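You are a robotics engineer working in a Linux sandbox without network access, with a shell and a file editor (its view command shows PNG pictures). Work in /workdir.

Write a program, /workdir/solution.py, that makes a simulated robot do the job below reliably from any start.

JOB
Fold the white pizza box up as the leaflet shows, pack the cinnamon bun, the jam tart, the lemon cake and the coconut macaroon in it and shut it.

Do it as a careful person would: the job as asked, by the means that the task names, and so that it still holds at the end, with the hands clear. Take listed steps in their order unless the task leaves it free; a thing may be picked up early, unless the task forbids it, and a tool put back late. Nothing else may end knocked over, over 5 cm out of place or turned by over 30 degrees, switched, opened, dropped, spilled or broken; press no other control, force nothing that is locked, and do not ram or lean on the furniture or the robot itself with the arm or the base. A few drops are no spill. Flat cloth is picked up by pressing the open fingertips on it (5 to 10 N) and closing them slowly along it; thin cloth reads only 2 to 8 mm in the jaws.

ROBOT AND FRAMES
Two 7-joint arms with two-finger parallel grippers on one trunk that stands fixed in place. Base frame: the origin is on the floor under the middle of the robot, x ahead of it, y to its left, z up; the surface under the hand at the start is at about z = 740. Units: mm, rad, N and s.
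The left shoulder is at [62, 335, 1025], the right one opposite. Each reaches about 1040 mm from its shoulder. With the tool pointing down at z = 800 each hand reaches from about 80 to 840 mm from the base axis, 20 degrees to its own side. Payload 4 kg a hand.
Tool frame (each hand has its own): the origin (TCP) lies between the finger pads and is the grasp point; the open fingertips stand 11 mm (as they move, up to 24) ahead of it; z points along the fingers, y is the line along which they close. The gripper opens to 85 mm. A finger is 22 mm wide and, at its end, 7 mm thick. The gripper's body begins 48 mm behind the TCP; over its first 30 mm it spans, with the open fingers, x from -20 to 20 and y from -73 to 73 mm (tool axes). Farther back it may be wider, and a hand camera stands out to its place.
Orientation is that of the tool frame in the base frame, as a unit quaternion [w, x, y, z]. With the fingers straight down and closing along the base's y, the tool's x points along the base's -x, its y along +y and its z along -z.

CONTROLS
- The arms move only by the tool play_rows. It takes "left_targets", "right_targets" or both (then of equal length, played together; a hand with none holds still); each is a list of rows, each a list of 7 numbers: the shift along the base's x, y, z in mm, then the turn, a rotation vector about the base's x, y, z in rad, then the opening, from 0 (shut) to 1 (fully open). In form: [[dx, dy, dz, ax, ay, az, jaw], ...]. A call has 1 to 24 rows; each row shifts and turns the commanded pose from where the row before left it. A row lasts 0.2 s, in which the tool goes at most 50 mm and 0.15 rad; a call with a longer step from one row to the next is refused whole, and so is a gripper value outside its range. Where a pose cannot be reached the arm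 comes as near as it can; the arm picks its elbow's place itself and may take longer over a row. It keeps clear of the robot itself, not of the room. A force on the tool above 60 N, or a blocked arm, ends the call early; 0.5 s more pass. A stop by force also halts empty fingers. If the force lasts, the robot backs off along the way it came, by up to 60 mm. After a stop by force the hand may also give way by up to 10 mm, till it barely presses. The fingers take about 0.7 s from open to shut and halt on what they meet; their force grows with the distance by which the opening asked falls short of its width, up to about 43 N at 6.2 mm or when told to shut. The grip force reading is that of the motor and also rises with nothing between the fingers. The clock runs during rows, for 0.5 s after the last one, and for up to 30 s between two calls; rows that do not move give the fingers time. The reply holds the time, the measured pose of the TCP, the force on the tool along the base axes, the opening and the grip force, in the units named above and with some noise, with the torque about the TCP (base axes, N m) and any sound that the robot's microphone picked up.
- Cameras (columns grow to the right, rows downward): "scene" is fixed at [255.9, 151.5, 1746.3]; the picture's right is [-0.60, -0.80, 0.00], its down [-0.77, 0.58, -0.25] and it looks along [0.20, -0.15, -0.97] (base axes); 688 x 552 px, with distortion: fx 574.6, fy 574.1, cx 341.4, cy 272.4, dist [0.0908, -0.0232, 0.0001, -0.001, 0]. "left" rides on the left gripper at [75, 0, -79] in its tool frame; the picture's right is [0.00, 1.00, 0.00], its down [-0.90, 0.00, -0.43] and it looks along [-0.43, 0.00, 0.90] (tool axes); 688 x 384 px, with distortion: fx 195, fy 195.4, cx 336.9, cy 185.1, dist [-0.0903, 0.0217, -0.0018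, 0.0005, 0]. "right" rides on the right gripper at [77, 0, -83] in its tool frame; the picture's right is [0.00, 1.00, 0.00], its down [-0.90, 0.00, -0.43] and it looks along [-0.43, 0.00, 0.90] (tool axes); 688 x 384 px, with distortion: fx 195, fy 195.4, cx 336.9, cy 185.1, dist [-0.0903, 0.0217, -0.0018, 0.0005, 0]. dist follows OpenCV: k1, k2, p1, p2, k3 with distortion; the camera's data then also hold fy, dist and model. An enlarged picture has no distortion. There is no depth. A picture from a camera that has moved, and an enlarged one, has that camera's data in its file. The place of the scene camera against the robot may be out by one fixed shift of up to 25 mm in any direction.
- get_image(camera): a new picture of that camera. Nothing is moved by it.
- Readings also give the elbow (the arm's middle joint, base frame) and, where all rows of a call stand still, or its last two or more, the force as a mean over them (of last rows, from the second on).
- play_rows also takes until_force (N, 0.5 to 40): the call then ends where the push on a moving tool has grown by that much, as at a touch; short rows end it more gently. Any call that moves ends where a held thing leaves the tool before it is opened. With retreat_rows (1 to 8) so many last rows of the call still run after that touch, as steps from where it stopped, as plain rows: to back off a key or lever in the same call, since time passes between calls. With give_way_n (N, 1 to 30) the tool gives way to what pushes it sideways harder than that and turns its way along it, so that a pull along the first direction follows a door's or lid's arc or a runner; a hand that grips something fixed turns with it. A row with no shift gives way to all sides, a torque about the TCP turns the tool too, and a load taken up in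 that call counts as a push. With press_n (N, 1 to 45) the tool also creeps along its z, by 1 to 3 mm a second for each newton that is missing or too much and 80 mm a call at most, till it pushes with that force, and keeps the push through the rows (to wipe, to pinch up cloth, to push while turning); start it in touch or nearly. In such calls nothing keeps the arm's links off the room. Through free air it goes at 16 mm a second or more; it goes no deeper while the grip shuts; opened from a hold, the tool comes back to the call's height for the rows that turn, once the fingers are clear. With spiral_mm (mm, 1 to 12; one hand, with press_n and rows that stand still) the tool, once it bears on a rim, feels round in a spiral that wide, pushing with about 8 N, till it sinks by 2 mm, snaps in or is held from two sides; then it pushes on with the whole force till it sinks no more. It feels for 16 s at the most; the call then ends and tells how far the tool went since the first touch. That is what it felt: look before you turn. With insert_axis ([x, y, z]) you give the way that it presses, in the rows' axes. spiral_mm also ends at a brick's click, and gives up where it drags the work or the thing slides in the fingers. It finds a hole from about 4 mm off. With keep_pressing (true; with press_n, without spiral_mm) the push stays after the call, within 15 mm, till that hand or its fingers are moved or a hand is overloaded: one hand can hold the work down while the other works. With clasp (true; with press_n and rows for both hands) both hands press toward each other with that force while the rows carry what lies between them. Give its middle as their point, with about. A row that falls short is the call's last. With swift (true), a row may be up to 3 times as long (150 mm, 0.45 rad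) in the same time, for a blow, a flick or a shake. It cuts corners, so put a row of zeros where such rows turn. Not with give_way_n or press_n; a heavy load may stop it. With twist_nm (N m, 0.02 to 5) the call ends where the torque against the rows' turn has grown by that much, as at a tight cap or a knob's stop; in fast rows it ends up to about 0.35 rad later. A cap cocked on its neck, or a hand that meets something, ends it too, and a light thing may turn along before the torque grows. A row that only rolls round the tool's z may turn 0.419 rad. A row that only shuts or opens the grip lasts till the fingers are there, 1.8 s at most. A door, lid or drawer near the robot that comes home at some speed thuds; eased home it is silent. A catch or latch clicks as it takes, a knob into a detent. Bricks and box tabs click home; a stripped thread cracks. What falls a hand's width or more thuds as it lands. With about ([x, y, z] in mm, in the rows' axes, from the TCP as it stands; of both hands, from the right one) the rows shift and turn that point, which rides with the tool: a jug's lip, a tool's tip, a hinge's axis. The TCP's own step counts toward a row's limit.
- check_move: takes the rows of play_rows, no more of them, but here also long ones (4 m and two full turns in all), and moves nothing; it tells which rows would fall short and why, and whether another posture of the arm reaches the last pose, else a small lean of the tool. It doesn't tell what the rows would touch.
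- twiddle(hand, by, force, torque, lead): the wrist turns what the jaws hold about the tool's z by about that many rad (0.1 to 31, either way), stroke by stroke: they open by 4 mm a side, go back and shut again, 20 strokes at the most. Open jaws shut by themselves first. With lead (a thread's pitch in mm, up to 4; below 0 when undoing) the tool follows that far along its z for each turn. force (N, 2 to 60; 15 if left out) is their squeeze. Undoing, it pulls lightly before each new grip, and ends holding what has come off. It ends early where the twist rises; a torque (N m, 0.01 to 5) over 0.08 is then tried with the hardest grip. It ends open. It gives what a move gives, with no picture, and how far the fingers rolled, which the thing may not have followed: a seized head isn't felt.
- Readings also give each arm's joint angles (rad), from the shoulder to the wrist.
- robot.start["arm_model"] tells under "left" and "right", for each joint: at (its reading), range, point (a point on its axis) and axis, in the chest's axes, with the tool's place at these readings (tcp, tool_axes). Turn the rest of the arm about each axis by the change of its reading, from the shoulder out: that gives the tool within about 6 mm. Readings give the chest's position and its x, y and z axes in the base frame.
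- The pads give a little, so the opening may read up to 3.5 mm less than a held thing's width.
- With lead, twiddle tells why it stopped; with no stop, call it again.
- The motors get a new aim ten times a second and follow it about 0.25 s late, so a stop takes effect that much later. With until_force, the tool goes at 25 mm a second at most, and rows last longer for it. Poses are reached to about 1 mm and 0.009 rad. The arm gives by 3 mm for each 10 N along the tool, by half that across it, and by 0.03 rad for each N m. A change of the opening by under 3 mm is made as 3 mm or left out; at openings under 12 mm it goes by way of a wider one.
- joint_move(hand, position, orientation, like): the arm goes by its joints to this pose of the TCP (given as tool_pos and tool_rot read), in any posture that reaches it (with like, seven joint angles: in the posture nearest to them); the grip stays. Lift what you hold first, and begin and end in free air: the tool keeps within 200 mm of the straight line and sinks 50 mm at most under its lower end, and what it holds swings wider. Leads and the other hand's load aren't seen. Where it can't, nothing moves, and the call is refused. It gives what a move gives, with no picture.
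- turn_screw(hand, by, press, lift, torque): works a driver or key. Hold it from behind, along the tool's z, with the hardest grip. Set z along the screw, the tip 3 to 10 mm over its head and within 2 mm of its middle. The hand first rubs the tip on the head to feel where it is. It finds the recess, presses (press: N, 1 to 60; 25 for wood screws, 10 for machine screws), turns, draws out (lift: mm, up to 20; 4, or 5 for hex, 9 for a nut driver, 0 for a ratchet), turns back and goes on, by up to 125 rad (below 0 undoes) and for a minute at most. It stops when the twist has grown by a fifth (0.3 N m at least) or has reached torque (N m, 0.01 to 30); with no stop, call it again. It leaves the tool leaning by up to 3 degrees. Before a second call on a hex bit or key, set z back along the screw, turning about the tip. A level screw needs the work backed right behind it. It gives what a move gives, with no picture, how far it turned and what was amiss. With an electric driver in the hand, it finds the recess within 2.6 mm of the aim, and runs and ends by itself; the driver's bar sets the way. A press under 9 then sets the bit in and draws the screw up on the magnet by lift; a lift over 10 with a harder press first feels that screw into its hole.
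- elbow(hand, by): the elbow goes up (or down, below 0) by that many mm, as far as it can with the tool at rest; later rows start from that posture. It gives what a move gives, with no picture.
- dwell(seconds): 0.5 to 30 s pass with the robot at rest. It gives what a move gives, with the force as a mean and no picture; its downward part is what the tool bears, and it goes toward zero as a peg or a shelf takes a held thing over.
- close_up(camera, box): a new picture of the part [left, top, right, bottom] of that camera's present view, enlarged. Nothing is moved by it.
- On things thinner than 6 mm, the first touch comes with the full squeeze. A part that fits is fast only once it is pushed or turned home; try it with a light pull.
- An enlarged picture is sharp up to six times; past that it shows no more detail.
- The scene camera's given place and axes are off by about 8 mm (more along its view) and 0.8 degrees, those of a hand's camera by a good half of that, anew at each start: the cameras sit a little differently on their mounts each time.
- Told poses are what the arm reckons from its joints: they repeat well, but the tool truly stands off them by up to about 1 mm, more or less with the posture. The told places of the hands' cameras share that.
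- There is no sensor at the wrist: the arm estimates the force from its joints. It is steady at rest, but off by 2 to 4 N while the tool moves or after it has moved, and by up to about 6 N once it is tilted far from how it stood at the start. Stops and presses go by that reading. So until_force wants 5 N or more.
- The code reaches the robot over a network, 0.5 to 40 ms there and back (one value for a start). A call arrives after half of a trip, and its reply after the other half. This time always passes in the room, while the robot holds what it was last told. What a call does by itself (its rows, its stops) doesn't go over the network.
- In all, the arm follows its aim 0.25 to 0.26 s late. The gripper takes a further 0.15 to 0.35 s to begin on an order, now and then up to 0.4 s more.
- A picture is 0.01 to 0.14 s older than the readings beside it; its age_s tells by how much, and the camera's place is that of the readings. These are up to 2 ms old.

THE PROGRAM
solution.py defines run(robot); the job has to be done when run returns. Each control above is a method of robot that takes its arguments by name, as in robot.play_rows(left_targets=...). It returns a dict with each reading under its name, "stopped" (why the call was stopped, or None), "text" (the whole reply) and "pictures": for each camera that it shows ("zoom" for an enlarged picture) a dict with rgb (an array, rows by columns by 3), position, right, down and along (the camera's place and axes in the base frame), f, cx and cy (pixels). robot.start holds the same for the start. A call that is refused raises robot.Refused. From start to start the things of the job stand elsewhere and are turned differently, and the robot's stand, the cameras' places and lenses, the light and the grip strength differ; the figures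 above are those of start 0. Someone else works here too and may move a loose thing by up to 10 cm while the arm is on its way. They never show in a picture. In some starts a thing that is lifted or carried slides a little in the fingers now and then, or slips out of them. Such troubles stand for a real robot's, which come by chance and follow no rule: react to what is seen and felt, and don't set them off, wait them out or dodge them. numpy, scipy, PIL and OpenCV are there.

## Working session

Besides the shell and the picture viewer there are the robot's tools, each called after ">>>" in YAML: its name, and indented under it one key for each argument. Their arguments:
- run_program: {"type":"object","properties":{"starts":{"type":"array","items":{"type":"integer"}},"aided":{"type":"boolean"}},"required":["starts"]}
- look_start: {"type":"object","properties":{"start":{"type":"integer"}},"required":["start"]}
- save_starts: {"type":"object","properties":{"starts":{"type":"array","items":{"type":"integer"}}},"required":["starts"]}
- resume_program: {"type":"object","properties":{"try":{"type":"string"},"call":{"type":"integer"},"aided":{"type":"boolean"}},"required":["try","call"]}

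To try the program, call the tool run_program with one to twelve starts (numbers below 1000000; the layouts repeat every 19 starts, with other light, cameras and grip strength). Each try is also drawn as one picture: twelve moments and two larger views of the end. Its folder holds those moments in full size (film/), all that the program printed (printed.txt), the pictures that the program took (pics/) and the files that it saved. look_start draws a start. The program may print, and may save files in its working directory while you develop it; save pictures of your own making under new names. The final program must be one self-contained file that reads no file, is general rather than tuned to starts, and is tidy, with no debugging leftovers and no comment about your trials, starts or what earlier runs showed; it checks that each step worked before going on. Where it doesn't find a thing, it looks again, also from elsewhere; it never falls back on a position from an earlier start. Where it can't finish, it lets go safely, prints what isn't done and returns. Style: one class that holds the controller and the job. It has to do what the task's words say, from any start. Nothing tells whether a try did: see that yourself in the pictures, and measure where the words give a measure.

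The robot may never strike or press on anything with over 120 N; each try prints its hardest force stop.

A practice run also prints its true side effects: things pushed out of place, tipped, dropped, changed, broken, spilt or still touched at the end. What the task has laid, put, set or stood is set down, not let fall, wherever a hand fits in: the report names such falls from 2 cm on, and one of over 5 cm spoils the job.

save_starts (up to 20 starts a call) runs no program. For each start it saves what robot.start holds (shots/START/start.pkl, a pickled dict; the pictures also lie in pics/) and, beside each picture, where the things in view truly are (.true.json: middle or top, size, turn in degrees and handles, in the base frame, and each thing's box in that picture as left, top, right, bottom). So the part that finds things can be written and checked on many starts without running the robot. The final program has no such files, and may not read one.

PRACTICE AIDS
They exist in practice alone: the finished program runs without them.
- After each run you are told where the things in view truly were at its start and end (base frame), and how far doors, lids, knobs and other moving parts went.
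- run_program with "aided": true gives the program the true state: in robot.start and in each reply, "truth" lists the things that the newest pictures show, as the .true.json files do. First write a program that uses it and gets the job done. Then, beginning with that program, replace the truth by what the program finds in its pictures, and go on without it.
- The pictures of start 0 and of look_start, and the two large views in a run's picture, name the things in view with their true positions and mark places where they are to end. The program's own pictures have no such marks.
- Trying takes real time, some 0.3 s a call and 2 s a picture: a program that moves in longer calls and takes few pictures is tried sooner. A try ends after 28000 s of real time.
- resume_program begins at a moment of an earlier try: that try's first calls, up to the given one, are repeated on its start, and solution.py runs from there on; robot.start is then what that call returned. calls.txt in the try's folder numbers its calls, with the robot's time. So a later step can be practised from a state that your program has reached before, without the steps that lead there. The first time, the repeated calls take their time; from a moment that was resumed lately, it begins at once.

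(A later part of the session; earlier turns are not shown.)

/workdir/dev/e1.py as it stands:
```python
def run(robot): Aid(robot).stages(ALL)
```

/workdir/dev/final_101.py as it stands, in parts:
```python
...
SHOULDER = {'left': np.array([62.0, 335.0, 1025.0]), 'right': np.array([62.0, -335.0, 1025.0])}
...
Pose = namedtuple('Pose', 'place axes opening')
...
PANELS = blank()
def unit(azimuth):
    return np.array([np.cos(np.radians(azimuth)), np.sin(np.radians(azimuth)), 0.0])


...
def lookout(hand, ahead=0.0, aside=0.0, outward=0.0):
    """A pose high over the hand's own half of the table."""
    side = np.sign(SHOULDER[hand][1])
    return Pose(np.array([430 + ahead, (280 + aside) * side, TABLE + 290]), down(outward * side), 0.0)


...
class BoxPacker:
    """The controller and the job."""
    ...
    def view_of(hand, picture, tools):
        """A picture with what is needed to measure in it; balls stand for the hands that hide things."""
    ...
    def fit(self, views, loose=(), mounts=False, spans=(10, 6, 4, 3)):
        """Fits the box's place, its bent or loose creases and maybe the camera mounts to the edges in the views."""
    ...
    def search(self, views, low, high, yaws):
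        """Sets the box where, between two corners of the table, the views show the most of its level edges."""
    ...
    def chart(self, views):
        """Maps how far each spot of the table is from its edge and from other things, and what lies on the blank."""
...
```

View /workdir/pics/boards.png

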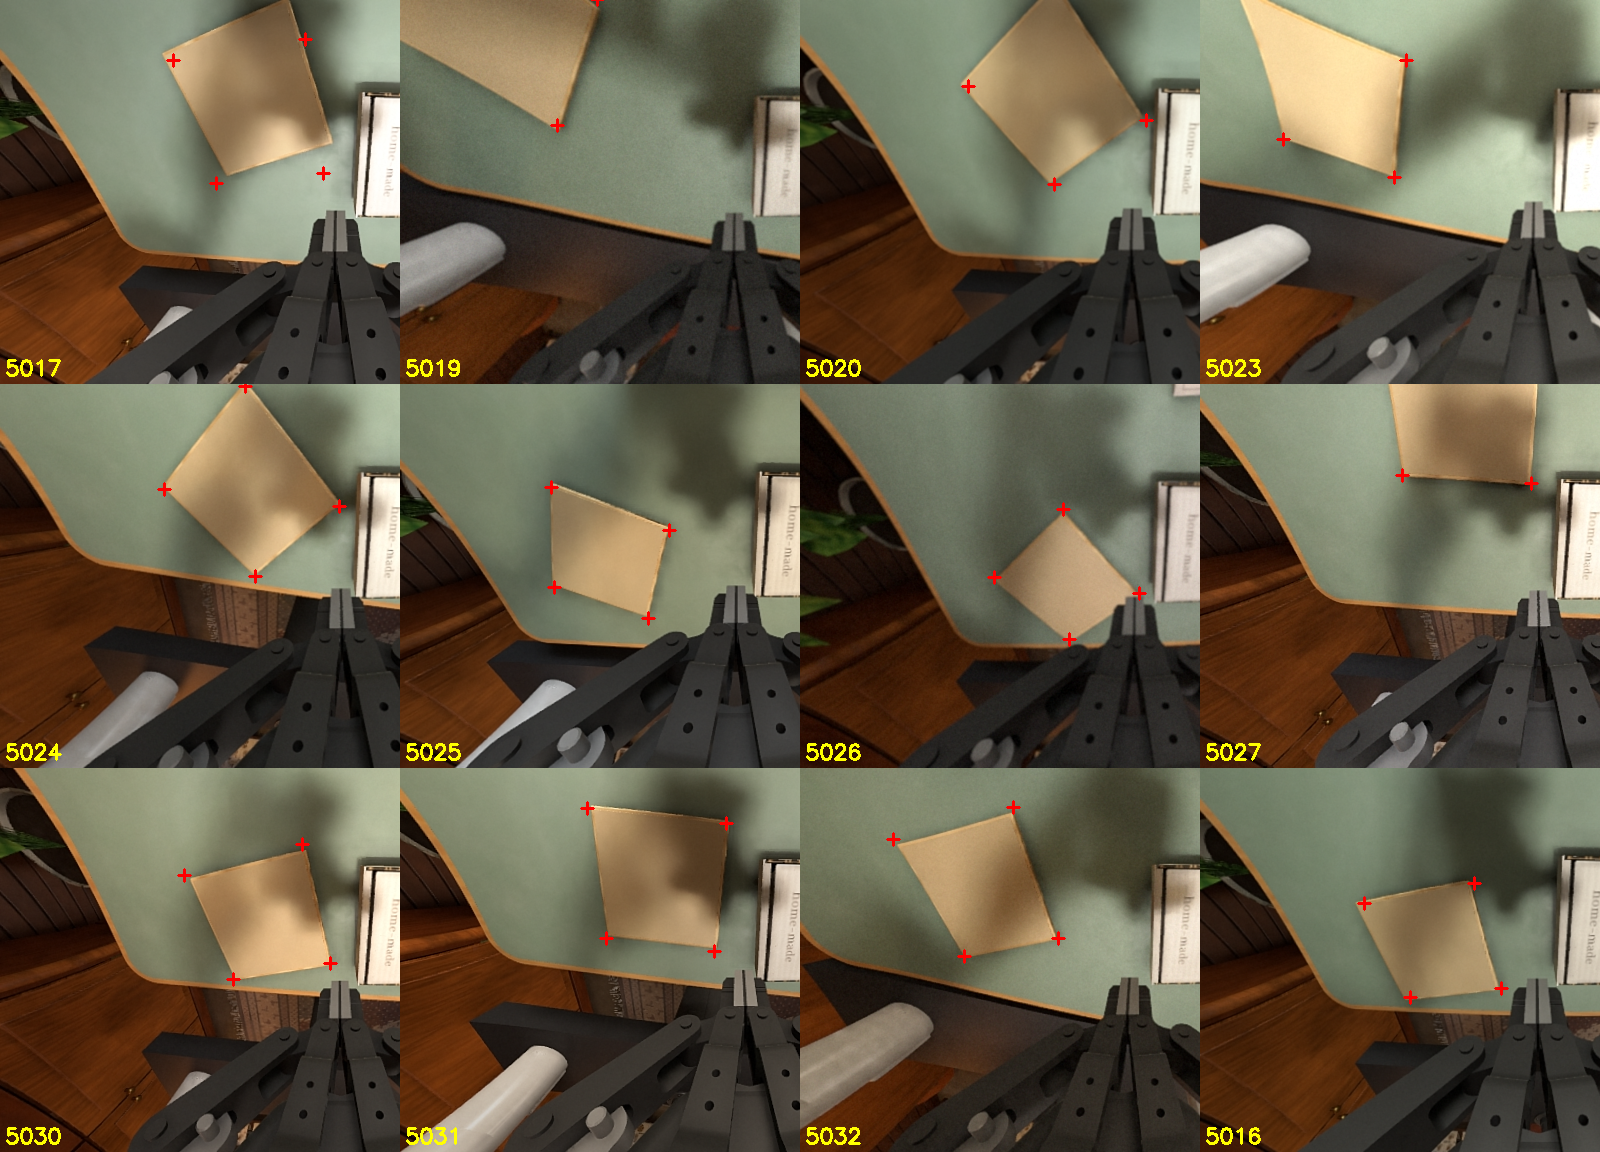

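```bash
cd /workdir; ls runs/101_start5017/film; sed -n 868,958p solution.py; sed -n 979,1022p solution.py; ls runs/101_start5017/pics/*.png | xargs -n1 basename | head -90 | tr '\n' ' '
```

```text
00_0s.png
01_42s.png
02_80s.png
03_107s.png
04_153s.png
05_221s.png
06_307s.png
07_427s.png
08_592s.png
09_697s.png
10_816s.png
11_935s.png
    def spots(self, places, x, y):
        """Where a point of the box frame is with the box at each of many places, as complex numbers."""
        return places[:, :2] @ (1, 1j) + complex(self.mirror[0] * x, y) * np.exp(1j * np.radians(places[:, 2]))

    def lack(self, places, x, y, need):
        """By how much the free room round that point falls short of the need."""
        cell = (self.spots(places, x, y) - complex(*CHART_LOW)) / CHART_PITCH
        return np.maximum(need - ndimage.map_coordinates(self.room, [cell.real, cell.imag], order=1), 0)

    def best_place(self, stages):
        """The place for the box where weighted stages of work have room and are in easy reach."""
        square = 180 * round(self.box[2] / 180)
        places = np.stack(np.meshgrid(self.box[0] + np.arange(-200, 201, 10), self.box[1] + np.arange(-300, 301, 10),
                                      square + np.arange(-30, 31, 3.0)), -1).reshape(-1, 3)
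        places = np.vstack([self.box, places])

        cost = 0.004 * np.sum((places - self.box) ** 2, 1) + 3 * (places[:, 2] - square) ** 2
        middle = [(x, y) for x in (-76, 0, 76) for y in range(-80, 290, 60)]
        for x, y in middle + both_halves([(114, 182), (114, 261), (56, 325)]):
            cost += 4 * self.lack(places, x, y, 15) ** 2 + self.lack((places + self.box) / 2, x, y, 0) ** 2
        for weight, spaces, reaches in stages:
            cost += 8 * weight * sum(self.lack(places, *space) ** 2 for space in spaces)
            for hand, x, y in reaches:
                span = abs(self.spots(places, x, y) - complex(*SHOULDER[hand][:2]))
                cost += weight * (0.05 * (span - span.clip(340, 600)) ** 2 + (span - span.clip(285, 685)) ** 2)
        return places[np.argmin(cost) if cost[0] - cost.min() > 150 else 0]

    def straddle(self, hand, wall, axes):
        """Lowers the open fingers on both sides of a spot of a wall."""
        self.move(hand, *[self.pose(hand, (*wall, z), axes, 40) for z in (75, 75, 22)], step=25)

    def draw_box(self, hand, wall, axes, opening, target):
        """Takes the box by a spot of a wall and draws it over the table toward a place."""
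        self.straddle(hand, wall, axes)
        self.grip(hand, opening)
        grip, path = self.aim[hand], []
        for part in np.linspace(0, 1, 7):
            x, y, yaw = part * (target - self.box)
            rotation = turn(yaw * UP)
            path.append(Pose(self.origin + (x, y, 0) + rotation @ (grip.place - self.origin),
                             rotation @ grip.axes, opening))
        self.haul(hand, *path, step=15, swing=3)
        done = np.argmin([np.linalg.norm(pose.place - self.aim[hand].place) for pose in path]) / 6
        self.box = self.box + done * (target - self.box)
        self.grip(hand, 40)

    def slide_box(self, hand, wall, camera, opening, target):
        """Slides the box to a place and checks that it is there."""
        for _ in range(3):
            if np.linalg.norm((target - self.box) * (1, 1, 3)) < 15:
                return
            self.let_go()
            self.retire(*set(SHOULDER) - {hand})
            self.draw_box(hand, wall, down(camera), opening, target)
            self.inspect(hand, 2 * wall[1] if camera == BACK else -20, camera)

    def pull_free(self, side, target):
        """Holds down what lies on the blank and draws the blank out from under it by a raised side."""
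        x, y, _ = self.local(self.burden)
        above = self.pose(self.aft, (x, y, 130), down(FAR))
        self.move(self.aft, self.risen(self.aft, 130), above)
        self.move(self.aft, self.pose(self.aft, (x, y, 2), down(FAR), push=-14 * UP), step=12)
        self.let_go()
        self.draw_box(self.fore, (side * 76.5, -25), down(FRONT, 20, FRONT), 0, target)
        self.move(self.aft, above, step=20)
        self.retire(self.fore)
        self.inspect(self.aft, 150, FAR)

    # ---------------------------------------------------------------- the leaflet's steps

    def side_needs(self, side):
        """The spaces (x, y, radius) that raising a side needs, and the spots that the hands' wrists have to reach."""
        spaces = [(side * 145, y, 20) for y in (-20, 30)] + [(-185, 5, 20)] * (side < 0)
        return spaces, [(self.aft, side * 140, 0)] * 3

    def tray_needs(self):
        spaces = [(x, y, 20) for x in (-115, 115) for y in (-115, 115)] + [(-150, y, 15) for y in (-140, -60, 60)]
        reaches = [(self.aft, -100, 125), (self.aft, 100, 125), (self.fore, -80, -125), (self.fore, 0, -45),
                   (self.fore, 0, -190)]
        return spaces + [(0, -205, 25), (-60, -185, 20), (60, -185, 20)], reaches

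    def latch_needs(self):
        spaces = [(x, y, 20) for x in (-60, 60) for y in (-120, -185)]
        return spaces, [(self.fore, -45, -80)] + [(self.aft, -70, -200)] * 5

    def lid_needs(self):
        spaces = [(140, 200, 15), (-175, 200, 20), (-150, 260, 15), (0, 345, 25), (0, -120, 20), (80, -100, 20),
                  (-80, -100, 20), (-150, -60, 15), (-150, 60, 15)]
        return spaces, [(self.fore, 0, 20), (self.aft, 0, 330), (self.aft, 0, 82)] + [
            (self.aft, side * 128, 200) for side in (1, -1)] * 3

    def fold_sides(self):
        """Raises the handier side, draws the box by it to a good place and there sets both sides upright."""
        def trouble(side):
            spot = self.origin + self.axes @ (side * 140, 0, 0)
            span = np.linalg.norm((spot - SHOULDER[self.aft])[:2])
            wound = abs(twist(self.aft, spot, self.axes @ down(BACK)))
            lack = max(self.lack(self.box[None], *space)[0] for space in self.side_needs(side)[0])
            return 4 * lack + abs(span - np.clip(span, 320, 620)) + 2 * max(wound - 150, 0)

        first = min((1, -1), key=trouble)
        self.stand_up(('side', first), -30, 80, 158)
        self.angles['side', first] = min(self.angles['side', first], 87.0)
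        target = self.best_place([(1, *self.side_needs(-first)), (1, *self.tray_needs()), (0.1, *self.lid_needs())])
        if self.burden is not None:
            self.pull_free(first, target)
        self.let_go()
        self.slide_box(self.aft, (first * 76.5, 20), BACK, 0, target)
        self.stand_up(('side', first), -30, 88, 167)
        self.stand_up(('side', -first), -30, 88, 158)
        self.let_go()

    def fold_ears(self):
        for kind, hand, holder, end, least, top in (('back ear', self.aft, self.fore, 1, 87, 174),
                                                    ('front ear', self.fore, self.aft, -1, 78, 159)):
            for name in ((kind, 1), (kind, -1)):
                for attempt in range(5):
                    self.hold(holder, -30 * end)
                    self.inspect(hand, 70 * end, 90 * end, name, ('side', name[1]))
                    if self.angles[name] >= least - attempt:
                        break
                    self.turn_ear(hand, name, top + 4 * attempt)
                    self.angles[name] = least + 5
                else:
                    raise JobFailed(f'a {kind} does not stay turned in')

    def square_sides(self):
        """Pinches upright each side that leans out, so that the front wall bears on the sides' ends."""
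        for side in (1, -1, 1, -1):
            if self.angles['side', side] < 88:
                self.straddle(self.fore, (side * 76.5, -25), down(FRONT, 20, FRONT))
                self.grip(self.fore, 0)
                self.grip(self.fore, 40)
                self.inspect(self.fore, -70, FRONT, ('side', side))

000_left.png 000_right.png 000_scene.png 006_left.png 007_right.png 010_left.png 011_right.png 015_right.png 017_right.png 019_right.png 022_right.png 024_right.png 028_left.png 031_left.png 033_left.png 036_left.png 038_left.png 041_left.png 047_left.png 048_right.png 067_left.png 068_right.png 078_left.png 079_right.png 091_right.png 095_left.png 108_left.png 109_right.png 112_left.png 113_right.png 125_left.png 126_right.png 129_left.png 130_right.png 146_left.png 147_right.png 157_left.png 158_right.png 167_left.png 168_right.png 173_left.png 179_left.png 180_right.png 187_left.png 188_right.png 190_left.png 191_right.png 198_left.png 199_right.png 206_left.png 207_right.png 212_right.png 217_left.png 218_right.png 225_left.png 226_right.png 228_left.png 229_right.png 236_left.png 237_right.png 239_left.png 240_right.png 256_left.png 257_right.png 270_left.png 271_right.png 280_left.png 281_right.png 305_left.png 312_left.png 315_left.png 320_left.png 321_right.png 336_left.png 337_right.png 343_left.png 356_left.png 363_left.png 364_right.png 366_left.png 367_right.png 381_left.png 382_right.png 390_left.png 391_right.png 393_left.png 394_right.png 409_left.png 410_right.png 418_left.png xargs: basename: terminated by signal 13
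```

View /workdir/runs/101_start5017/film.png

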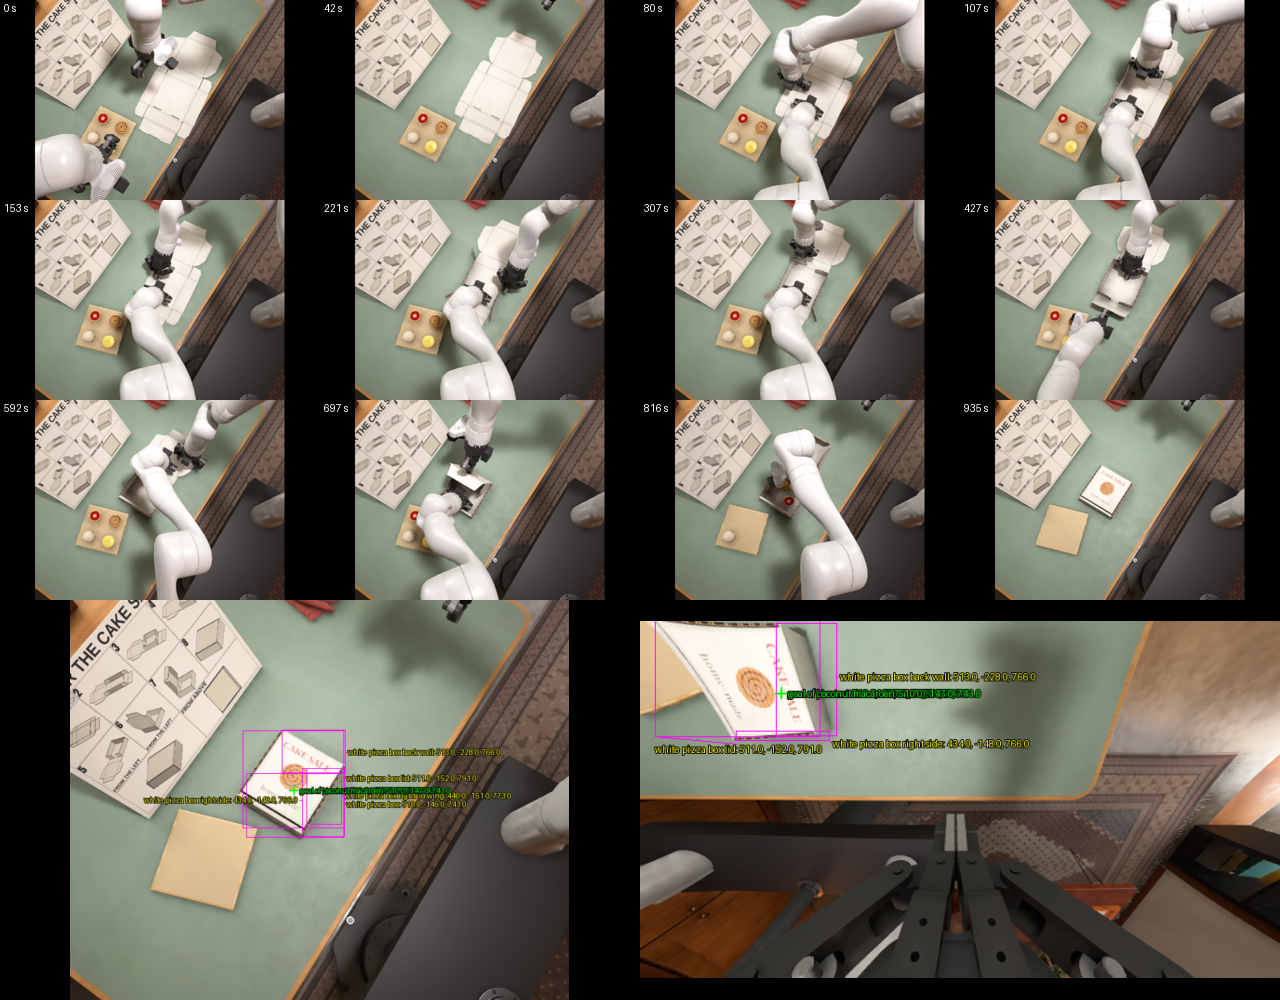

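```bash
cd /workdir && sed -n 1,143p solution.py; sed -n 420,430p solution.py; sed -n 569,633p solution.py; cat dev/t19.py | head -60; cat dev/ed.py; cat dev/mk.sh; cat dev/fin.py
```

```text
"""Fold a flat pizza box, pack four pastries in it and shut it.

Lengths are in mm, angles in degrees and forces in N. Most places are given in the box frame:
its origin is on the table under the middle of the box's floor, y points to the lid, z up and
x to the robot's side. It is left-handed where the lid lies to the robot's left.
"""
import re
import time
from collections import namedtuple

import cv2
import numpy as np
from scipy import ndimage
from scipy.signal import fftconvolve
from scipy.spatial.transform import Rotation

TABLE = 740.0
CARD = 3.0
UP = np.array([0.0, 0.0, 1.0])
SHOULDER = {'left': np.array([62.0, 335.0, 1025.0]), 'right': np.array([62.0, -335.0, 1025.0])}
WRIST = 310.0
REACH = (255.0, 700.0)
LONGEST_LEAD = 29.0
NEAR, BACK, FAR, FRONT = 0, 90, 180, -90
EDGE_PUSHES = 2 * ((11.5, 5.5), (10, 5), (13, 6), (9, 4.5), (12, 8), (14, 5), (11, 10)) + 2 * ((15.5, 5), (8, 4))
CHART_LOW, CHART_HIGH, CHART_PITCH = (100, -900), (1000, 800), 4

Pose = namedtuple('Pose', 'place axes opening')
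Panel = namedtuple('Panel', 'parent hinge way length outline')
Edges = namedtuple('Edges', 'numbers pixels along across fluted darkens')
Pastry = namedtuple('Pastry', 'name width radius tint leeway specks place')

SQUEEZE = 4.5
PALEST_BOARD = (0.14, 0.23)
PASTRIES = (Pastry('cinnamon bun', 51, 25.0, (0.20, 0.26), 0.12, 0, (-28, 29)),
            Pastry('jam tart', 50, 20.0, (0.40, -0.21), 0.23, 0, (28, -27)),
            Pastry('lemon cake', 48, 24.0, (-0.10, 0.36), 0.19, 0, (28, 29)),
            Pastry('coconut macaroon', 47, 22.5, (-0.03, -0.05), 0.09, 1, (-28, -27)))


class JobFailed(Exception):
    pass


def both_halves(half):
    return half + [(-x, y) for x, y in reversed(half)]


def blank():
    """The panels of the flat blank: each hangs on its parent and points from its hinge along way."""
    panels = {
        'floor': Panel(None, None, None, None, both_halves([(76.5, -81.7), (76.5, 81.6)])),
        'front': Panel('floor', (0, -81.7), FRONT, 49.1, both_halves([(78, -130.8), (78, -81.7)])),
        'top': Panel('front', (0, -130.8), FRONT, 6.6, both_halves([(73.7, -137.4), (73.7, -130.8)])),
        'inner': Panel('top', (0, -137.4), FRONT, 46.9, both_halves(
            [(25, -184.3), (26.5, -187.4), (57.5, -187.4), (59, -184.3), (70.8, -184.3), (73.5, -137.4)])),
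        'back': Panel('floor', (0, 81.6), BACK, 49.0, both_halves([(76.5, 81.6), (76.5, 130.6)])),
        'lid': Panel('back', (0, 130.6), BACK, 152.8, both_halves([(72.1, 130.6), (72.1, 283.4)])),
        'flap': Panel('lid', (0, 283.4), BACK, 41.6, both_halves([(67.3, 283.4), (55.7, 325)]))}
    for side, way in ((1, NEAR), (-1, FAR)):
        def mirrored(outline):
            return [(side * x, y) for x, y in outline][::side]
        panels['side', side] = Panel('floor', (side * 76.5, 0), way, 49.3, mirrored(
            [(76.5, -78.2), (125.8, -78.2), (125.8, 78.2), (76.5, 78.2)]))
        panels['front ear', side] = Panel(('side', side), (side * 102, -78.2), FRONT, 60.0, mirrored(
            [(80, -138.2), (113.7, -138.2), (123.7, -118.5), (123.7, -78.2), (80, -78.2)]))
        panels['back ear', side] = Panel(('side', side), (side * 102, 78.2), BACK, 56.1, mirrored(
            [(80, 78.2), (123.8, 78.2), (123.8, 114.9), (113.7, 134.3), (80, 134.3)]))
        panels['wing', side] = Panel('lid', (side * 72.1, 207), way, 41.5, mirrored(
            [(72.1, 137), (81, 138.5), (89, 144), (97, 152), (106, 166), (113.6, 182), (113.6, 261),
             (72.1, 277.3)]))
    return panels


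PANELS = blank()


def unit(azimuth):
    return np.array([np.cos(np.radians(azimuth)), np.sin(np.radians(azimuth)), 0.0])


def azimuth_of(vector):
    return np.degrees(np.arctan2(vector[1], vector[0]))


def at_most(vector, length):
    return vector * length / max(np.linalg.norm(vector), length)


def turn(vector):
    """The rotation matrix of a rotation vector in degrees."""
    return cv2.Rodrigues(np.radians(np.asarray(vector, float)))[0]


def down(camera, lean=0.0, toward=0.0):
    """Tool axes with the fingers down, the camera at one azimuth and the wrist leaned toward another."""
    return turn(lean * unit(toward + 90)) @ np.column_stack([unit(camera), unit(camera - 90), -UP])


def lookout(hand, ahead=0.0, aside=0.0, outward=0.0):
    """A pose high over the hand's own half of the table."""
    side = np.sign(SHOULDER[hand][1])
    return Pose(np.array([430 + ahead, (280 + aside) * side, TABLE + 290]), down(outward * side), 0.0)


def twist(hand, place, axes):
    """How far the camera is turned from pointing away from the shoulder."""
    return azimuth_of(axes[:, 0]) - azimuth_of(place - SHOULDER[hand])


def tip_length(opening):
    """How far the fingertips stand ahead of the TCP."""
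    return np.sqrt(57.5 ** 2 - (opening / 2 - 5.7) ** 2) - 33.0


def slope(way, angle):
    """Direction and outer normal of a panel that pointed along way and is raised by angle."""
    c, s, _ = unit(angle)
    return unit(way) * c + UP * s, unit(way) * s - UP * c


def folded(angles):
    """For each panel the rotation and shift that take it from the flat blank to its folded place."""
    places = {'floor': (np.eye(3), np.zeros(3))}
    for name, panel in PANELS.items():
        if panel.parent:
            rotation, shift = places[panel.parent]
            own = turn(angles[name] * unit(panel.way - 90))
            hinge = np.array([*panel.hinge, CARD / 2])
            places[name] = rotation @ own, shift + rotation @ (hinge - own @ hinge)
    return places


def inside(outline, points):
    """Which of the plane's points lie in the polygon."""
    x, y = points[..., 0], points[..., 1]
    odd = np.zeros(x.shape, bool)
    for (x0, y0), (x1, y1) in zip(outline, outline[1:] + outline[:1]):
        if y0 != y1:
            odd ^= ((y0 > y) != (y1 > y)) & (x < x0 + (y - y0) * (x1 - x0) / (y1 - y0))
    return odd


    def panel_places(self):
        """Rotations and shifts that take the panels from the flat blank to the base frame."""
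        rotations, shifts = map(np.array, zip(*folded(self.angles).values()))
        return self.axes @ rotations, self.origin + shifts @ self.axes.T

    def outline(self, *names):
        """The corners of panels, in the box frame."""
        places = folded(self.angles)
        return np.array([places[name][0] @ (x, y, CARD / 2) + places[name][1]
                         for name in names for x, y in PANELS[name].outline])

    def chart(self, views):
        """Maps how far each spot of the table is from its edge and from other things, and what lies on the blank."""
        grid = level_grid(CHART_LOW, CHART_HIGH, CHART_PITCH, 0)
        covered = np.any([inside(panel.outline, (grid - self.origin) @ self.axes) for panel in PANELS.values()], 0)
        bare, seen, plain = np.zeros((3, *covered.shape), bool)
        for view in views:
            ray = view['position'] - grid
            shown = self.in_sight(view, grid) & (ray[..., 2] > 0.45 * np.linalg.norm(ray, axis=-1))
            card = shown & ndimage.binary_erosion(covered, iterations=3)
            if card.sum() > 100:
                colour = np.log(sample(cv2.GaussianBlur(view['rgb'], (0, 0), 1.2), self.project(view, grid)) + 5)
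                red, green, blue = np.moveaxis(colour - np.median(colour[card], 0), -1, 0)
                bare |= shown & (2 * green - red - blue > 0.09) & (green - red > 0.01) & (green > -1.2)
                plain |= shown & (red > -1.6) & (np.hypot(red - green, green - blue) < 0.4)
                seen |= shown & (red > -1.6)
        bare = ndimage.binary_closing(ndimage.binary_opening(bare, iterations=2), iterations=2)
        labels = ndimage.label(bare)[0]
        around = ndimage.binary_dilation(covered, iterations=4)
        bare = np.isin(labels, np.flatnonzero(np.bincount(labels[around & bare]) > 40))
        table = np.zeros(bare.shape, np.uint8)
        cv2.fillConvexPoly(table, cv2.convexHull(np.argwhere(bare)[:, ::-1].astype(np.int32)), 1)
        free = ndimage.binary_closing(bare | covered, iterations=3) & (table > 0)
        labels = ndimage.label(ndimage.binary_opening(seen & ~plain & (table > 0), iterations=2))[0]
        things = (labels > 0) & (np.bincount(labels.ravel())[labels] > 300)
        if (things & around).any():
            distance = CHART_PITCH * ndimage.distance_transform_edt(~(things & around))
            free &= distance > 35
            unfit = ndimage.binary_dilation(around, iterations=2) | ~ndimage.binary_erosion(things, iterations=4)
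            self.burden = grid[np.unravel_index(np.argmin(distance + 1e3 * unfit), distance.shape)]
        self.room = CHART_PITCH * (ndimage.distance_transform_edt(free) - ndimage.distance_transform_edt(~free))

    def calibrate(self):
        """Looks at the flat blank from many sides with both cameras and fits their mounts to it."""
        views = []
        for hand, end, y in ((self.aft, 1, 270), (self.fore, -1, -130)):
            self.retire(*set(SHOULDER) - {hand})
            for point, camera in (((0, 30 * end, 150), 90 * end), ((0, y, 170), 135 * end), ((0, y, 60), FAR),
                                  ((0, y + 60 * end, 80), -90 * end), ((0, y / 2, 150), FAR)):
                self.move(hand, self.pose(hand, point, down(camera)))
                views.append(self.picture(hand))
        self.fit(views, mounts=True, spans=(20, 14, 10, 6, 4, 3, 3))
        return views

    def survey(self):
        """Finds the blank, calibrates both hand cameras on it and maps the free table."""
        for hand in sorted(SHOULDER, key=lambda each: self.aim[each].place[1] * SHOULDER[each][1]):
            self.swing_to(hand, lookout(hand))
        for ahead in (0, 70, -70):
            self.mount = {hand: np.zeros(6) for hand in SHOULDER}
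            wide = []
            for outward in (0, 70):
                self.play({hand: [lookout(hand, ahead, 0, outward)] * 3 for hand in SHOULDER})
                wide += [self.picture(hand) for hand in SHOULDER]
            self.search(wide, (250, -450), (730, 350), np.arange(0, 360, 2.5))
            self.fit(wide, mounts=True)
            if max(self.agreement(view).sum() for view in wide) < 60:
                continue
            self.fore, self.aft = ('left', 'right') if unit(self.box[2])[0] < 0 else ('right', 'left')
            close = self.calibrate()
            shares = [self.share([view]) for view in close]
            if min(shares) > 0.5:
                self.chart(wide + close)
                return
        raise JobFailed('the flat box is not to be seen')

import sys; sys.path.insert(0,'/workdir/dev')
from rec import *
from sol import *
def case(run,n):
    ns,cr,st=pickle.load(open(f'/workdir/runs/{run}/q_{n:03d}.pkl','rb')); b=BoxPacker.__new__(BoxPacker); V=[]
    for k in ns:
        r=pickle.load(open(glob.glob(f'/workdir/runs/{run}/r_{k:03d}_*.pkl')[0],'rb')); r['rgb']=cv2.imdecode(r['png'],1); V.append(b.view_of(r['hand'],r,r['tools']))
    b.mount=r['mount']; b.fore=r['fore']; b.box=r['box']; b.angles=dict(r['angles']); return b,V,r,cr,st
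def draw(b,v):
    im=cv2.resize(v['rgb'].astype(np.uint8),None,fx=2,fy=2); e=b.edges_shown(v); a=b.agreement(v)
    for p,w in zip(e.pixels,a): cv2.circle(im,tuple(int(x) for x in 2*p+.5),2,(0,255,0) if w>.4 else (255,0,0),-1)
    return im[:,250:1150]
if __name__=='__main__':
    ims=[]
    for run,n in (('072_start84',78),('072_start45',251)):
        b,V,r,cr,st=case(run,n); b.settle(V,cr,st); print([b.merit([v]) for v in V],b.box); k=int(n==78); ims+=[draw(b,V[k])]
        b.box=r['tbox']; b.angles.update(r['tang']); print([b.merit([v]) for v in V],b.box); b.fit(V,cr,spans=(4,3)); print([b.merit([v]) for v in V],b.box); ims+=[draw(b,V[k])]
    tile(ims,2,W=700)
def sub(f,*pairs):
    f='/workdir/'+f; s=open(f).read()
    for a,b in pairs:
        assert s.count(a)==1,(f,a,s.count(a)); s=s.replace(a,b)
    open(f,'w').write(s)
def between(f,a,b,new):
    f='/workdir/'+f; s=open(f).read(); i=s.index(a); j=s.index(b,i) if b else len(s); open(f,'w').write(s[:i]+new+s[j:])
#!/bin/bash
cd /workdir; cat src/p[0-6]*.py > dev/sol.py; cat dev/sol.py dev/aid.py dev/e1.py > solution.py; python3 dev/mock.py
import re,glob
t=''.join(open(f).read() for f in sorted(glob.glob('/workdir/src/p[0-6]*.py')))
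t=t.replace("reached, trace = 0.0, ''","reached = 0.0")
t=''.join(l for l in t.splitlines(True) if not re.match(r'\s*(self\.(log|say|seen)\(|trace \+=)',l))
assert not re.search(r'self\.(log|say|seen)\b|trace',t)
open('/workdir/dev/final.py','w').write(t)
for i,l in enumerate(t.split('\n'),1):
    if len(l)>120: print('long',i,l)
print(len(t.split('\n')),'lines')
```

```bash
cd /workdir && python3 - <<'E'
import cv2,numpy as np,glob
a=[cv2.imread(f'runs/101_start5017/film/{n}.png')[130:500,80:560] for n in ('01_42s','03_107s','04_153s')]
d=glob.glob('runs/093_start4027')[0]
fs=sorted(glob.glob(d+'/film/*.png'))
b=[cv2.resize(cv2.imread(f),(360,289)) for f in fs]
for t,f in zip(b,fs): cv2.putText(t,f.split('/')[-1],(5,15),0,0.5,(0,255,255),1)
cv2.imwrite('pics/nudge.png',np.vstack([np.hstack(a)]+[np.hstack(b[i:i+4]) for i in (0,4,8)]))
E
```

```text
(no output)
```

View /workdir/pics/nudge.png

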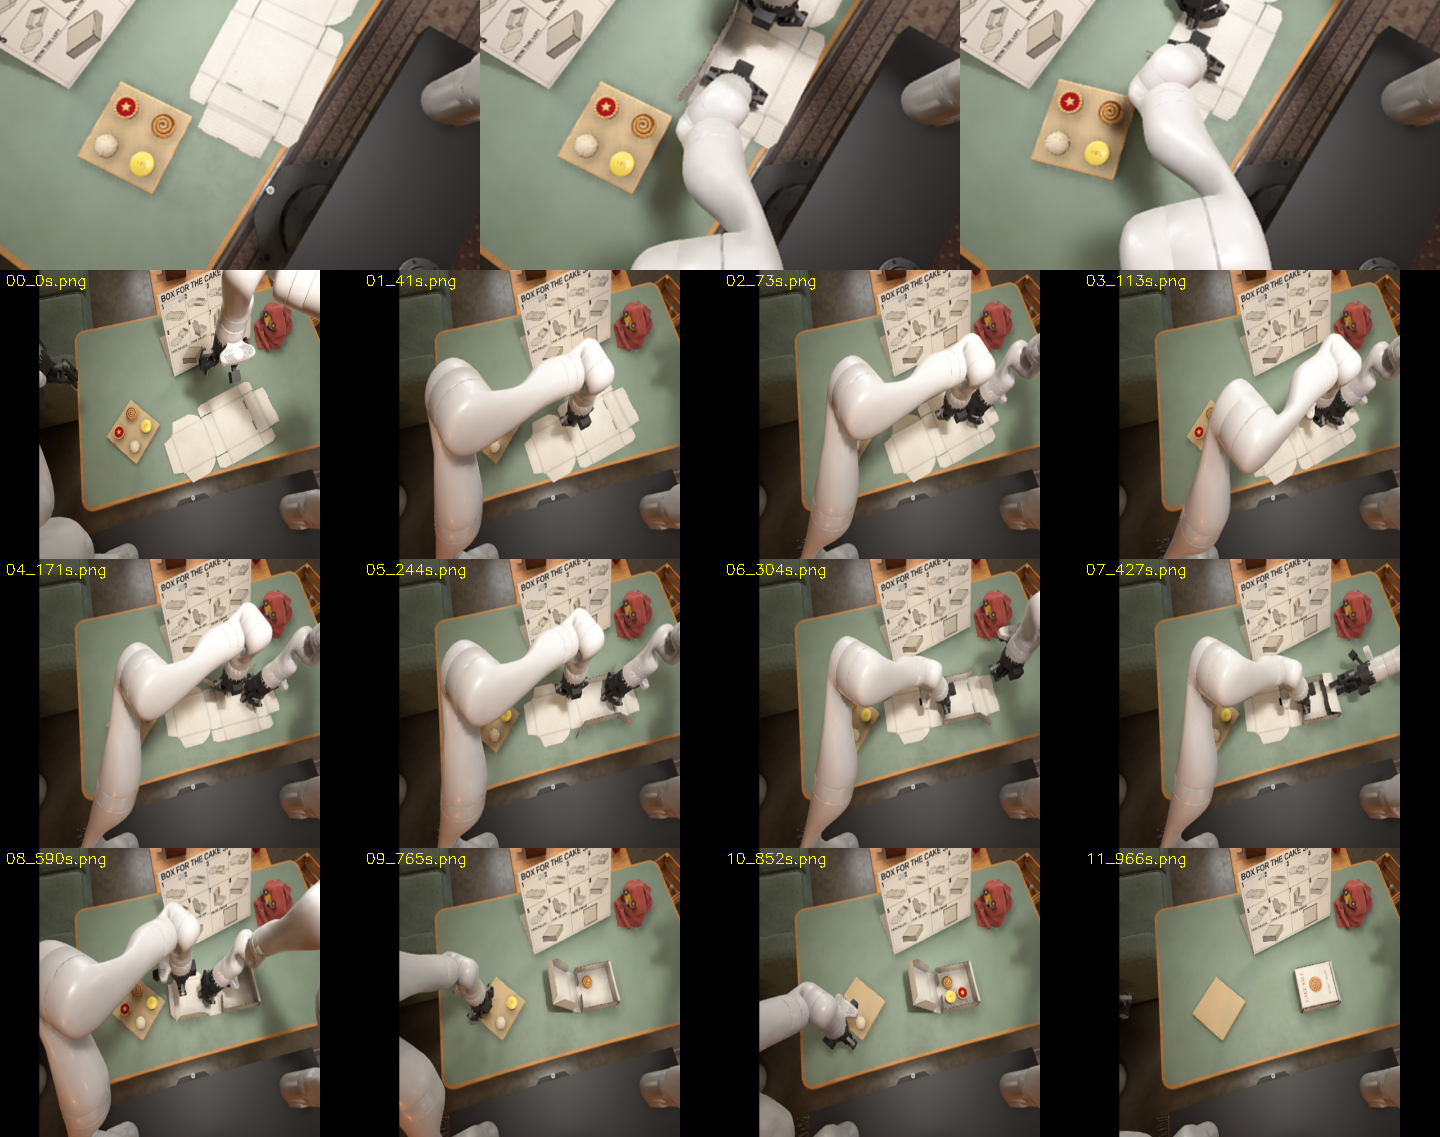

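```bash
cd /workdir && sed -n 182,198p solution.py; sed -n 255,323p solution.py; sed -n 357,419p solution.py; sed -n 720,749p solution.py; nproc; grep -n "def draw_box" -A16 src/p*.py | head -30; grep -n "def best_place" -A22 src/p*.py | grep -n "say\|log"
```

```text
class BoxPacker:
    """The controller and the job."""

    def __init__(self, robot):
        self.robot = robot
        self.state = robot.start
        self.aim = {hand: self.measured(hand) for hand in SHOULDER}
        self.mount = {hand: np.zeros(6) for hand in SHOULDER}
        self.fore, self.aft = 'left', 'right'
        self.box = None
        self.angles = {name: 0.0 for name, panel in PANELS.items() if panel.parent}
        self.holder, self.held_at = None, 0
        self.clicks = 0
        self.room = None
        self.burden = None
        self.pastries = {}

    def reachable(self, hand, point, axes, pad):
        """The tool axes in the base frame, twisted and leaned as far as the arm needs to get to a point."""
        arm, axes = self.origin + self.axes @ point - SHOULDER[hand], self.axes @ axes
        wound = azimuth_of(axes[:, 0]) - azimuth_of(arm)
        axes = turn((wound - np.clip(wound, -158, 158)) * axes[:, 2]) @ axes
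        for _ in range(80):
            span = np.linalg.norm(arm - axes @ (pad + (WRIST + 20) * UP))
            if REACH[0] <= span <= REACH[1]:
                break
            axes = turn(0.5 * np.sign(REACH[0] - span) * unit(azimuth_of(arm) + 90)) @ axes
        return axes

    def pose(self, hand, point, axes, opening=0.0, pad=(0, 0, 0), push=(0, 0, 0)):
        """The pose that puts the fingertips, or the spot pad beside them, on a point of the box frame."""
        point, axes = self.origin + self.axes @ point, self.reachable(hand, point, axes, pad)
        place = point - axes @ (pad + tip_length(opening) * UP) + self.give(hand, point, push)
        return Pose(place, axes * [1, self.mirror[0], 1], opening)

    @staticmethod
    def rows(last, poses, step, swing):
        """Rows that lead from the last pose through the others, each with the pose at which it ends."""
        rows = []
        for pose in poses:
            shift = pose.place - last.place
            spin = Rotation.from_matrix(pose.axes @ last.axes.T).as_rotvec(degrees=True)
            count = max(1, int(np.ceil(max(np.linalg.norm(shift) / step, np.linalg.norm(spin) / swing) - 1e-3)))
            row = [*(shift / count).tolist(), *np.radians(spin / count).tolist(), float(pose.opening / 85)]
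            for part in np.arange(1, count + 1) / count:
                rows.append((row, Pose(last.place + shift * part, turn(spin * part) @ last.axes, pose.opening)))
            last = pose
        return rows

    def play(self, paths, step=40.0, swing=8.0, laden=None, **options):
        """Moves the hands along their paths together. Tells whether they went all the way."""
        rows = {hand: self.rows(self.aim[hand], poses, step, swing) for hand, poses in paths.items()}
        count = max(map(len, rows.values()))
        for own in rows.values():
            row, pose = own[-1]
            own += [([0.0] * 6 + row[6:], pose)] * (count - len(own))
        for first in range(0, count, 24):
            part = {hand: own[first:first + 24] for hand, own in rows.items()}
            targets = {hand + '_targets': [row for row, _ in own] for hand, own in part.items()}
            reply = self.call('play_rows', **targets, **options)
            self.aim.update({hand: own[-1][1] for hand, own in part.items()})
            if not reply['stopped'] and 'out of reach' not in reply['text']:
                continue
            pinning = self.aim.get(self.holder)
            for hand in SHOULDER if 'now the measured one' in reply['text'] else paths:
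                self.aim[hand] = self.measured(hand)._replace(opening=self.aim[hand].opening)
            if self.holder and self.holder not in paths:
                self.move(self.holder, pinning, step=6)
                self.bear_down()
            if 'left the tool' in str(reply['stopped']):
                self.wait(1)
                if laden is None or self.holds(laden):
                    done = first + int(re.search(r'row (\d+)|$', reply['text']).group(1) or 1) - 1
                    rest = {hand: [pose for _, pose in own[done:]] for hand, own in rows.items()}
                    return self.play(rest, step, swing, laden, **options)
            return False
        return True

    def move(self, hand, *poses, **options):
        return self.play({hand: poses}, **options)

    def haul(self, hand, *poses, **options):
        """Moves a hand that holds something. Tells whether it got there with it."""
        return self.move(hand, *poses, laden=hand, **options) and self.holds(hand)

    def grip(self, hand, opening):
    def picture(self, hand, part=None):
        """A view from the hand's camera once the arm has come to rest, or a close-up of a part of it."""
        time.sleep(0.3)
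        if part:
            picture = self.call('close_up', camera=hand, box=part)['pictures']['zoom']
        else:
            picture = self.call('get_image', camera=hand)['pictures'][hand]
        if hand != self.holder:
            self.anchor(hand)
        return self.view_of(hand, picture, {each: self.measured(each) for each in SHOULDER})

    def zoomed(self, view, point):
        """A close-up of the surroundings of a point in a view just taken."""
        half = np.array([110, 80]) * np.clip(170 / np.linalg.norm(point - view['position']), 0.52, 1)
        middle = self.project(view, point).clip(half, np.array(view['rgb'].shape[1::-1]) - half)
        return self.picture(view['hand'], [int(edge) for edge in (*middle - half, *middle + half)])

    @staticmethod
    def view_of(hand, picture, tools):
        """A picture with what is needed to measure in it; balls stand for the hands that hide things."""
        balls = []
        for each, (place, axes, opening) in tools.items():
            half, tip = opening / 2, tip_length(opening)
            finger = ((half + 4, 6, 14), (half + 8, 26, 16), (half + 17, 49, 20), (half / 2 + 12, 70, 24),
                      (half / 2 + 38, 70, 22), (52, 89, 20))
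            own = [(0, side * y, tip - back, radius) for y, back, radius in finger for side in (1, -1)]
            if each != hand:
                own += [(0, 0, z, 54) for z in range(-90, -340, -40)] + [(80, 0, -100, 32)]
            balls += [(place + axes @ ball[:3], ball[3]) for ball in own]
        rgb = cv2.GaussianBlur(picture['rgb'].astype(np.float32), (0, 0), 0.7)
        frame = np.column_stack([picture[axis] for axis in ('right', 'down', 'along')])
        return {'dist': np.zeros(5), 'fy': picture['f'], **picture,
                'hand': hand, 'tool': tools[hand][1], 'balls': balls, 'rgb': rgb, 'frame': frame}

    def camera(self, view):
        """Place and axes of a view's camera, corrected for how it sits on its mount."""
        shift, spin = self.mount[view['hand']].reshape(2, 3) @ view['tool'].T
        return view['position'] + shift, turn(spin) @ view['frame']

    def project(self, view, points):
        place, frame = self.camera(view)
        seen = (points - place) @ frame
        depth = np.maximum(seen[..., 2], 0.3 * np.linalg.norm(seen, axis=-1))
        x, y = seen[..., 0] / depth, seen[..., 1] / depth
        k1, k2, p1, p2, k3 = view['dist']
        r2 = x * x + y * y
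        scale = 1 + r2 * (k1 + r2 * (k2 + r2 * k3))
        return np.stack([view['cx'] + view['f'] * (x * scale + 2 * p1 * x * y + p2 * (r2 + 2 * x * x)),
                         view['cy'] + view['fy'] * (y * scale + 2 * p2 * x * y + p1 * (r2 + 2 * y * y))], -1)

    def in_sight(self, view, points):
        """Which points lie in the picture and are hidden by neither hand."""
        place, frame = self.camera(view)
        pixels = self.project(view, points)
        distance = np.linalg.norm(points - place, axis=-1)
        ray = (points - place) / distance[..., None]
        shown = (ray @ frame[:, 2] > 0.35) & (pixels > 4).all(-1)
        shown &= (pixels < np.array(view['rgb'].shape[1::-1]) - 5).all(-1)
        for middle, radius in view['balls']:
            along = ray @ (middle - place)
            shown &= (along < 0) | (along > distance) | (np.sum((middle - place) ** 2) - along ** 2 > radius ** 2)
        return shown

    def retire(self, *hands):
        """Takes hands up and away to their own sides."""
        height = max(self.outline(*PANELS)[:, 2].max() + 35, 130)
        self.play({hand: [self.risen(hand, height), lookout(hand, -30, 200)] for hand in hands})

    def hold(self, hand, y):
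        """Pins the card to the table with shut fingers, at y on the box's middle line."""
        if self.holder == hand and np.linalg.norm(self.tip(hand)[:2] - (0, y)) < 10:
            self.bear_down()
            return
        self.let_go()
        way = FRONT if hand == self.fore else BACK
        axes = down(way, 24, way)
        other = self.aft if hand == self.fore else self.fore
        if not self.holds(other) and (self.tip(other)[1] - y) * np.sign(way) > -160:
            self.move(other, self.risen(other, 90), self.pose(other, (0, y, 130) - 170 * unit(way), down(FAR)))
        self.move(hand, self.risen(hand, 90), self.pose(hand, (0, y, 110), axes))
        self.look(hand)
        self.move(hand, self.pose(hand, (0, y, 85), axes), self.pose(hand, (0, y, 14), axes), step=25)
        self.holder, self.held_at = hand, y
        self.move(hand, self.pose(hand, (0, y, 6.5), axes, push=-28 * UP), step=6)
        self.trim({hand: -28 * UP})

    def let_go(self):
        """Lifts the hand that pins the card."""
        if self.holder:
            hand, self.holder = self.holder, None
            here = self.aim[hand]._replace(place=self.measured(hand).place)
            self.move(hand, *[here._replace(place=here.place + z * UP) for z in (0, 5, 15, 100)], step=25)

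2
src/p5_fold.py:190:    def draw_box(self, hand, wall, axes, opening, target):
src/p5_fold.py-191-        """Takes the box by a spot of a wall and draws it over the table toward a place."""
src/p5_fold.py-192-        self.straddle(hand, wall, axes)
src/p5_fold.py-193-        self.grip(hand, opening)
src/p5_fold.py-194-        grip, path = self.aim[hand], []
src/p5_fold.py-195-        for part in np.linspace(0, 1, 7):
src/p5_fold.py-196-            x, y, yaw = part * (target - self.box)
src/p5_fold.py-197-            rotation = turn(yaw * UP)
src/p5_fold.py-198-            path.append(Pose(self.origin + (x, y, 0) + rotation @ (grip.place - self.origin),
src/p5_fold.py-199-                             rotation @ grip.axes, opening))
src/p5_fold.py-200-        self.haul(hand, *path, step=15, swing=3)
src/p5_fold.py-201-        done = np.argmin([np.linalg.norm(pose.place - self.aim[hand].place) for pose in path]) / 6
src/p5_fold.py-202-        self.log(f'slid {self.box} {target}', [hand])
src/p5_fold.py-203-        self.box = self.box + done * (target - self.box)
src/p5_fold.py-204-        self.grip(hand, 40)
src/p5_fold.py-205-
src/p5_fold.py-206-    def slide_box(self, hand, wall, camera, opening, target):
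```

```bash
cd /workdir && cat > dev/t30.py <<'E'
import sys,glob,json,pickle,os
sys.path.insert(0,'/workdir/dev')
from final_101 import *
from multiprocessing import Pool
OFF={'left':(75,0,-79),'right':(77,0,-83)}
CT=np.array([[0,1,0],[-0.9028,0,-0.4301],[-0.4301,0,0.9028]]).T
def load(f):
    j={k:(np.array(v,float) if isinstance(v,list) else v) for k,v in json.load(open(f)).items()}
    j['rgb']=cv2.imread(f[:-4]+'png')[...,::-1]; h='left' if 'left' in f else 'right'
    T=np.column_stack([j[a] for a in ('right','down','along')])@CT.T
    return h,j,Pose(j['position']-T@OFF[h],T,0.0)
def one(d):
    fs=[f for f in sorted(glob.glob(d+'/pics/*.json')) if '/000_' not in f][:14]
    L=[load(f) for f in fs]; b=BoxPacker.__new__(BoxPacker); V=[]
    for i,(h,j,p) in enumerate(L):
        o='left' if h=='right' else 'right'
        V.append(b.view_of(h,j,{h:p,o:L[i^1][2] if i<4 else lookout(o,-30,200)}))
    b.mount={h:np.zeros(6) for h in SHOULDER}; b.fore,b.aft='left','right'; b.box=None; b.burden=None; b.holder=None
    b.angles={n:0.0 for n,p in PANELS.items() if p.parent}; b.pastries={}
    b.search(V[:4],(250,-450),(730,350),np.arange(0,360,2.5)); b.fit(V[:4],mounts=True)
    b.fore,b.aft=('left','right') if unit(b.box[2])[0]<0 else ('right','left')
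    b.fit(V[4:],mounts=True,spans=(20,14,10,6,4,3,3)); b.chart(V)
    return d[-4:],b.__dict__
if __name__=='__main__':
    ds=sorted(glob.glob('runs/09[23]_start*')+glob.glob('runs/10[12]_start*'))
    R=dict(Pool(2).map(one,ds)); pickle.dump(R,open('dev/charts.pkl','wb'))
    for k,v in R.items(): print(k,int(k)%19,v['box'].round(),v['burden'])
E
OMP_NUM_THREADS=1 timeout 570 python3 dev/t30.py
```

```text
4009 0 [530. -80. 164.] None
4010 1 [ 403. -196.  187.] None
4011 2 [ 507. -249.  192.] None
4012 3 [ 499. -278.  177.] [ 604. -564.  740.]
4013 4 [ 498. -174.  193.] None
4014 5 [417. -91. 160.] None
4015 6 [587. -58. 167.] None
4016 7 [ 369. -206.  214.] None
4017 8 [ 620. -272.  158.] None
4018 9 [ 399. -257.  161.] None
4019 10 [ 452. -223.  193.] None
4020 11 [ 561. -197.  214.] None
4021 12 [518.  -2. 195.] None
4022 13 [ 550. -164.  188.] None
4023 14 [ 611. -271.  206.] [ 804. -564.  740.]
4024 15 [ 618. -295.  200.] [ 764. -612.  740.]
4025 16 [ 328. -187.  206.] None
4026 17 [426. -72. 155.] None
4027 18 [ 382. -202.   11.] None
5016 0 [530. -80. 164.] None
5017 1 [ 403. -197.  187.] None
5018 2 [ 507. -249.  192.] None
5019 3 [ 499. -278.  177.] [ 604. -564.  740.]
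5020 4 [ 498. -174.  193.] None
5021 5 [417. -92. 160.] None
5022 6 [587. -57. 166.] None
5023 7 [ 368. -207.  214.] None
5024 8 [ 619. -272.  159.] None
5025 9 [ 399. -257.  161.] None
5026 10 [ 452. -223.  193.] None
5027 11 [ 562. -197.  214.] None
5028 12 [517.  -2. 194.] None
5029 13 [ 550. -164.  188.] None
5030 14 [ 611. -270.  205.] [ 804. -564.  740.]
5031 15 [ 619. -293.  200.] [ 760. -612.  740.]
5032 16 [ 327. -187.  206.] None
5033 17 [426. -72. 155.] None
5034 18 [ 382. -202.   11.] None
```

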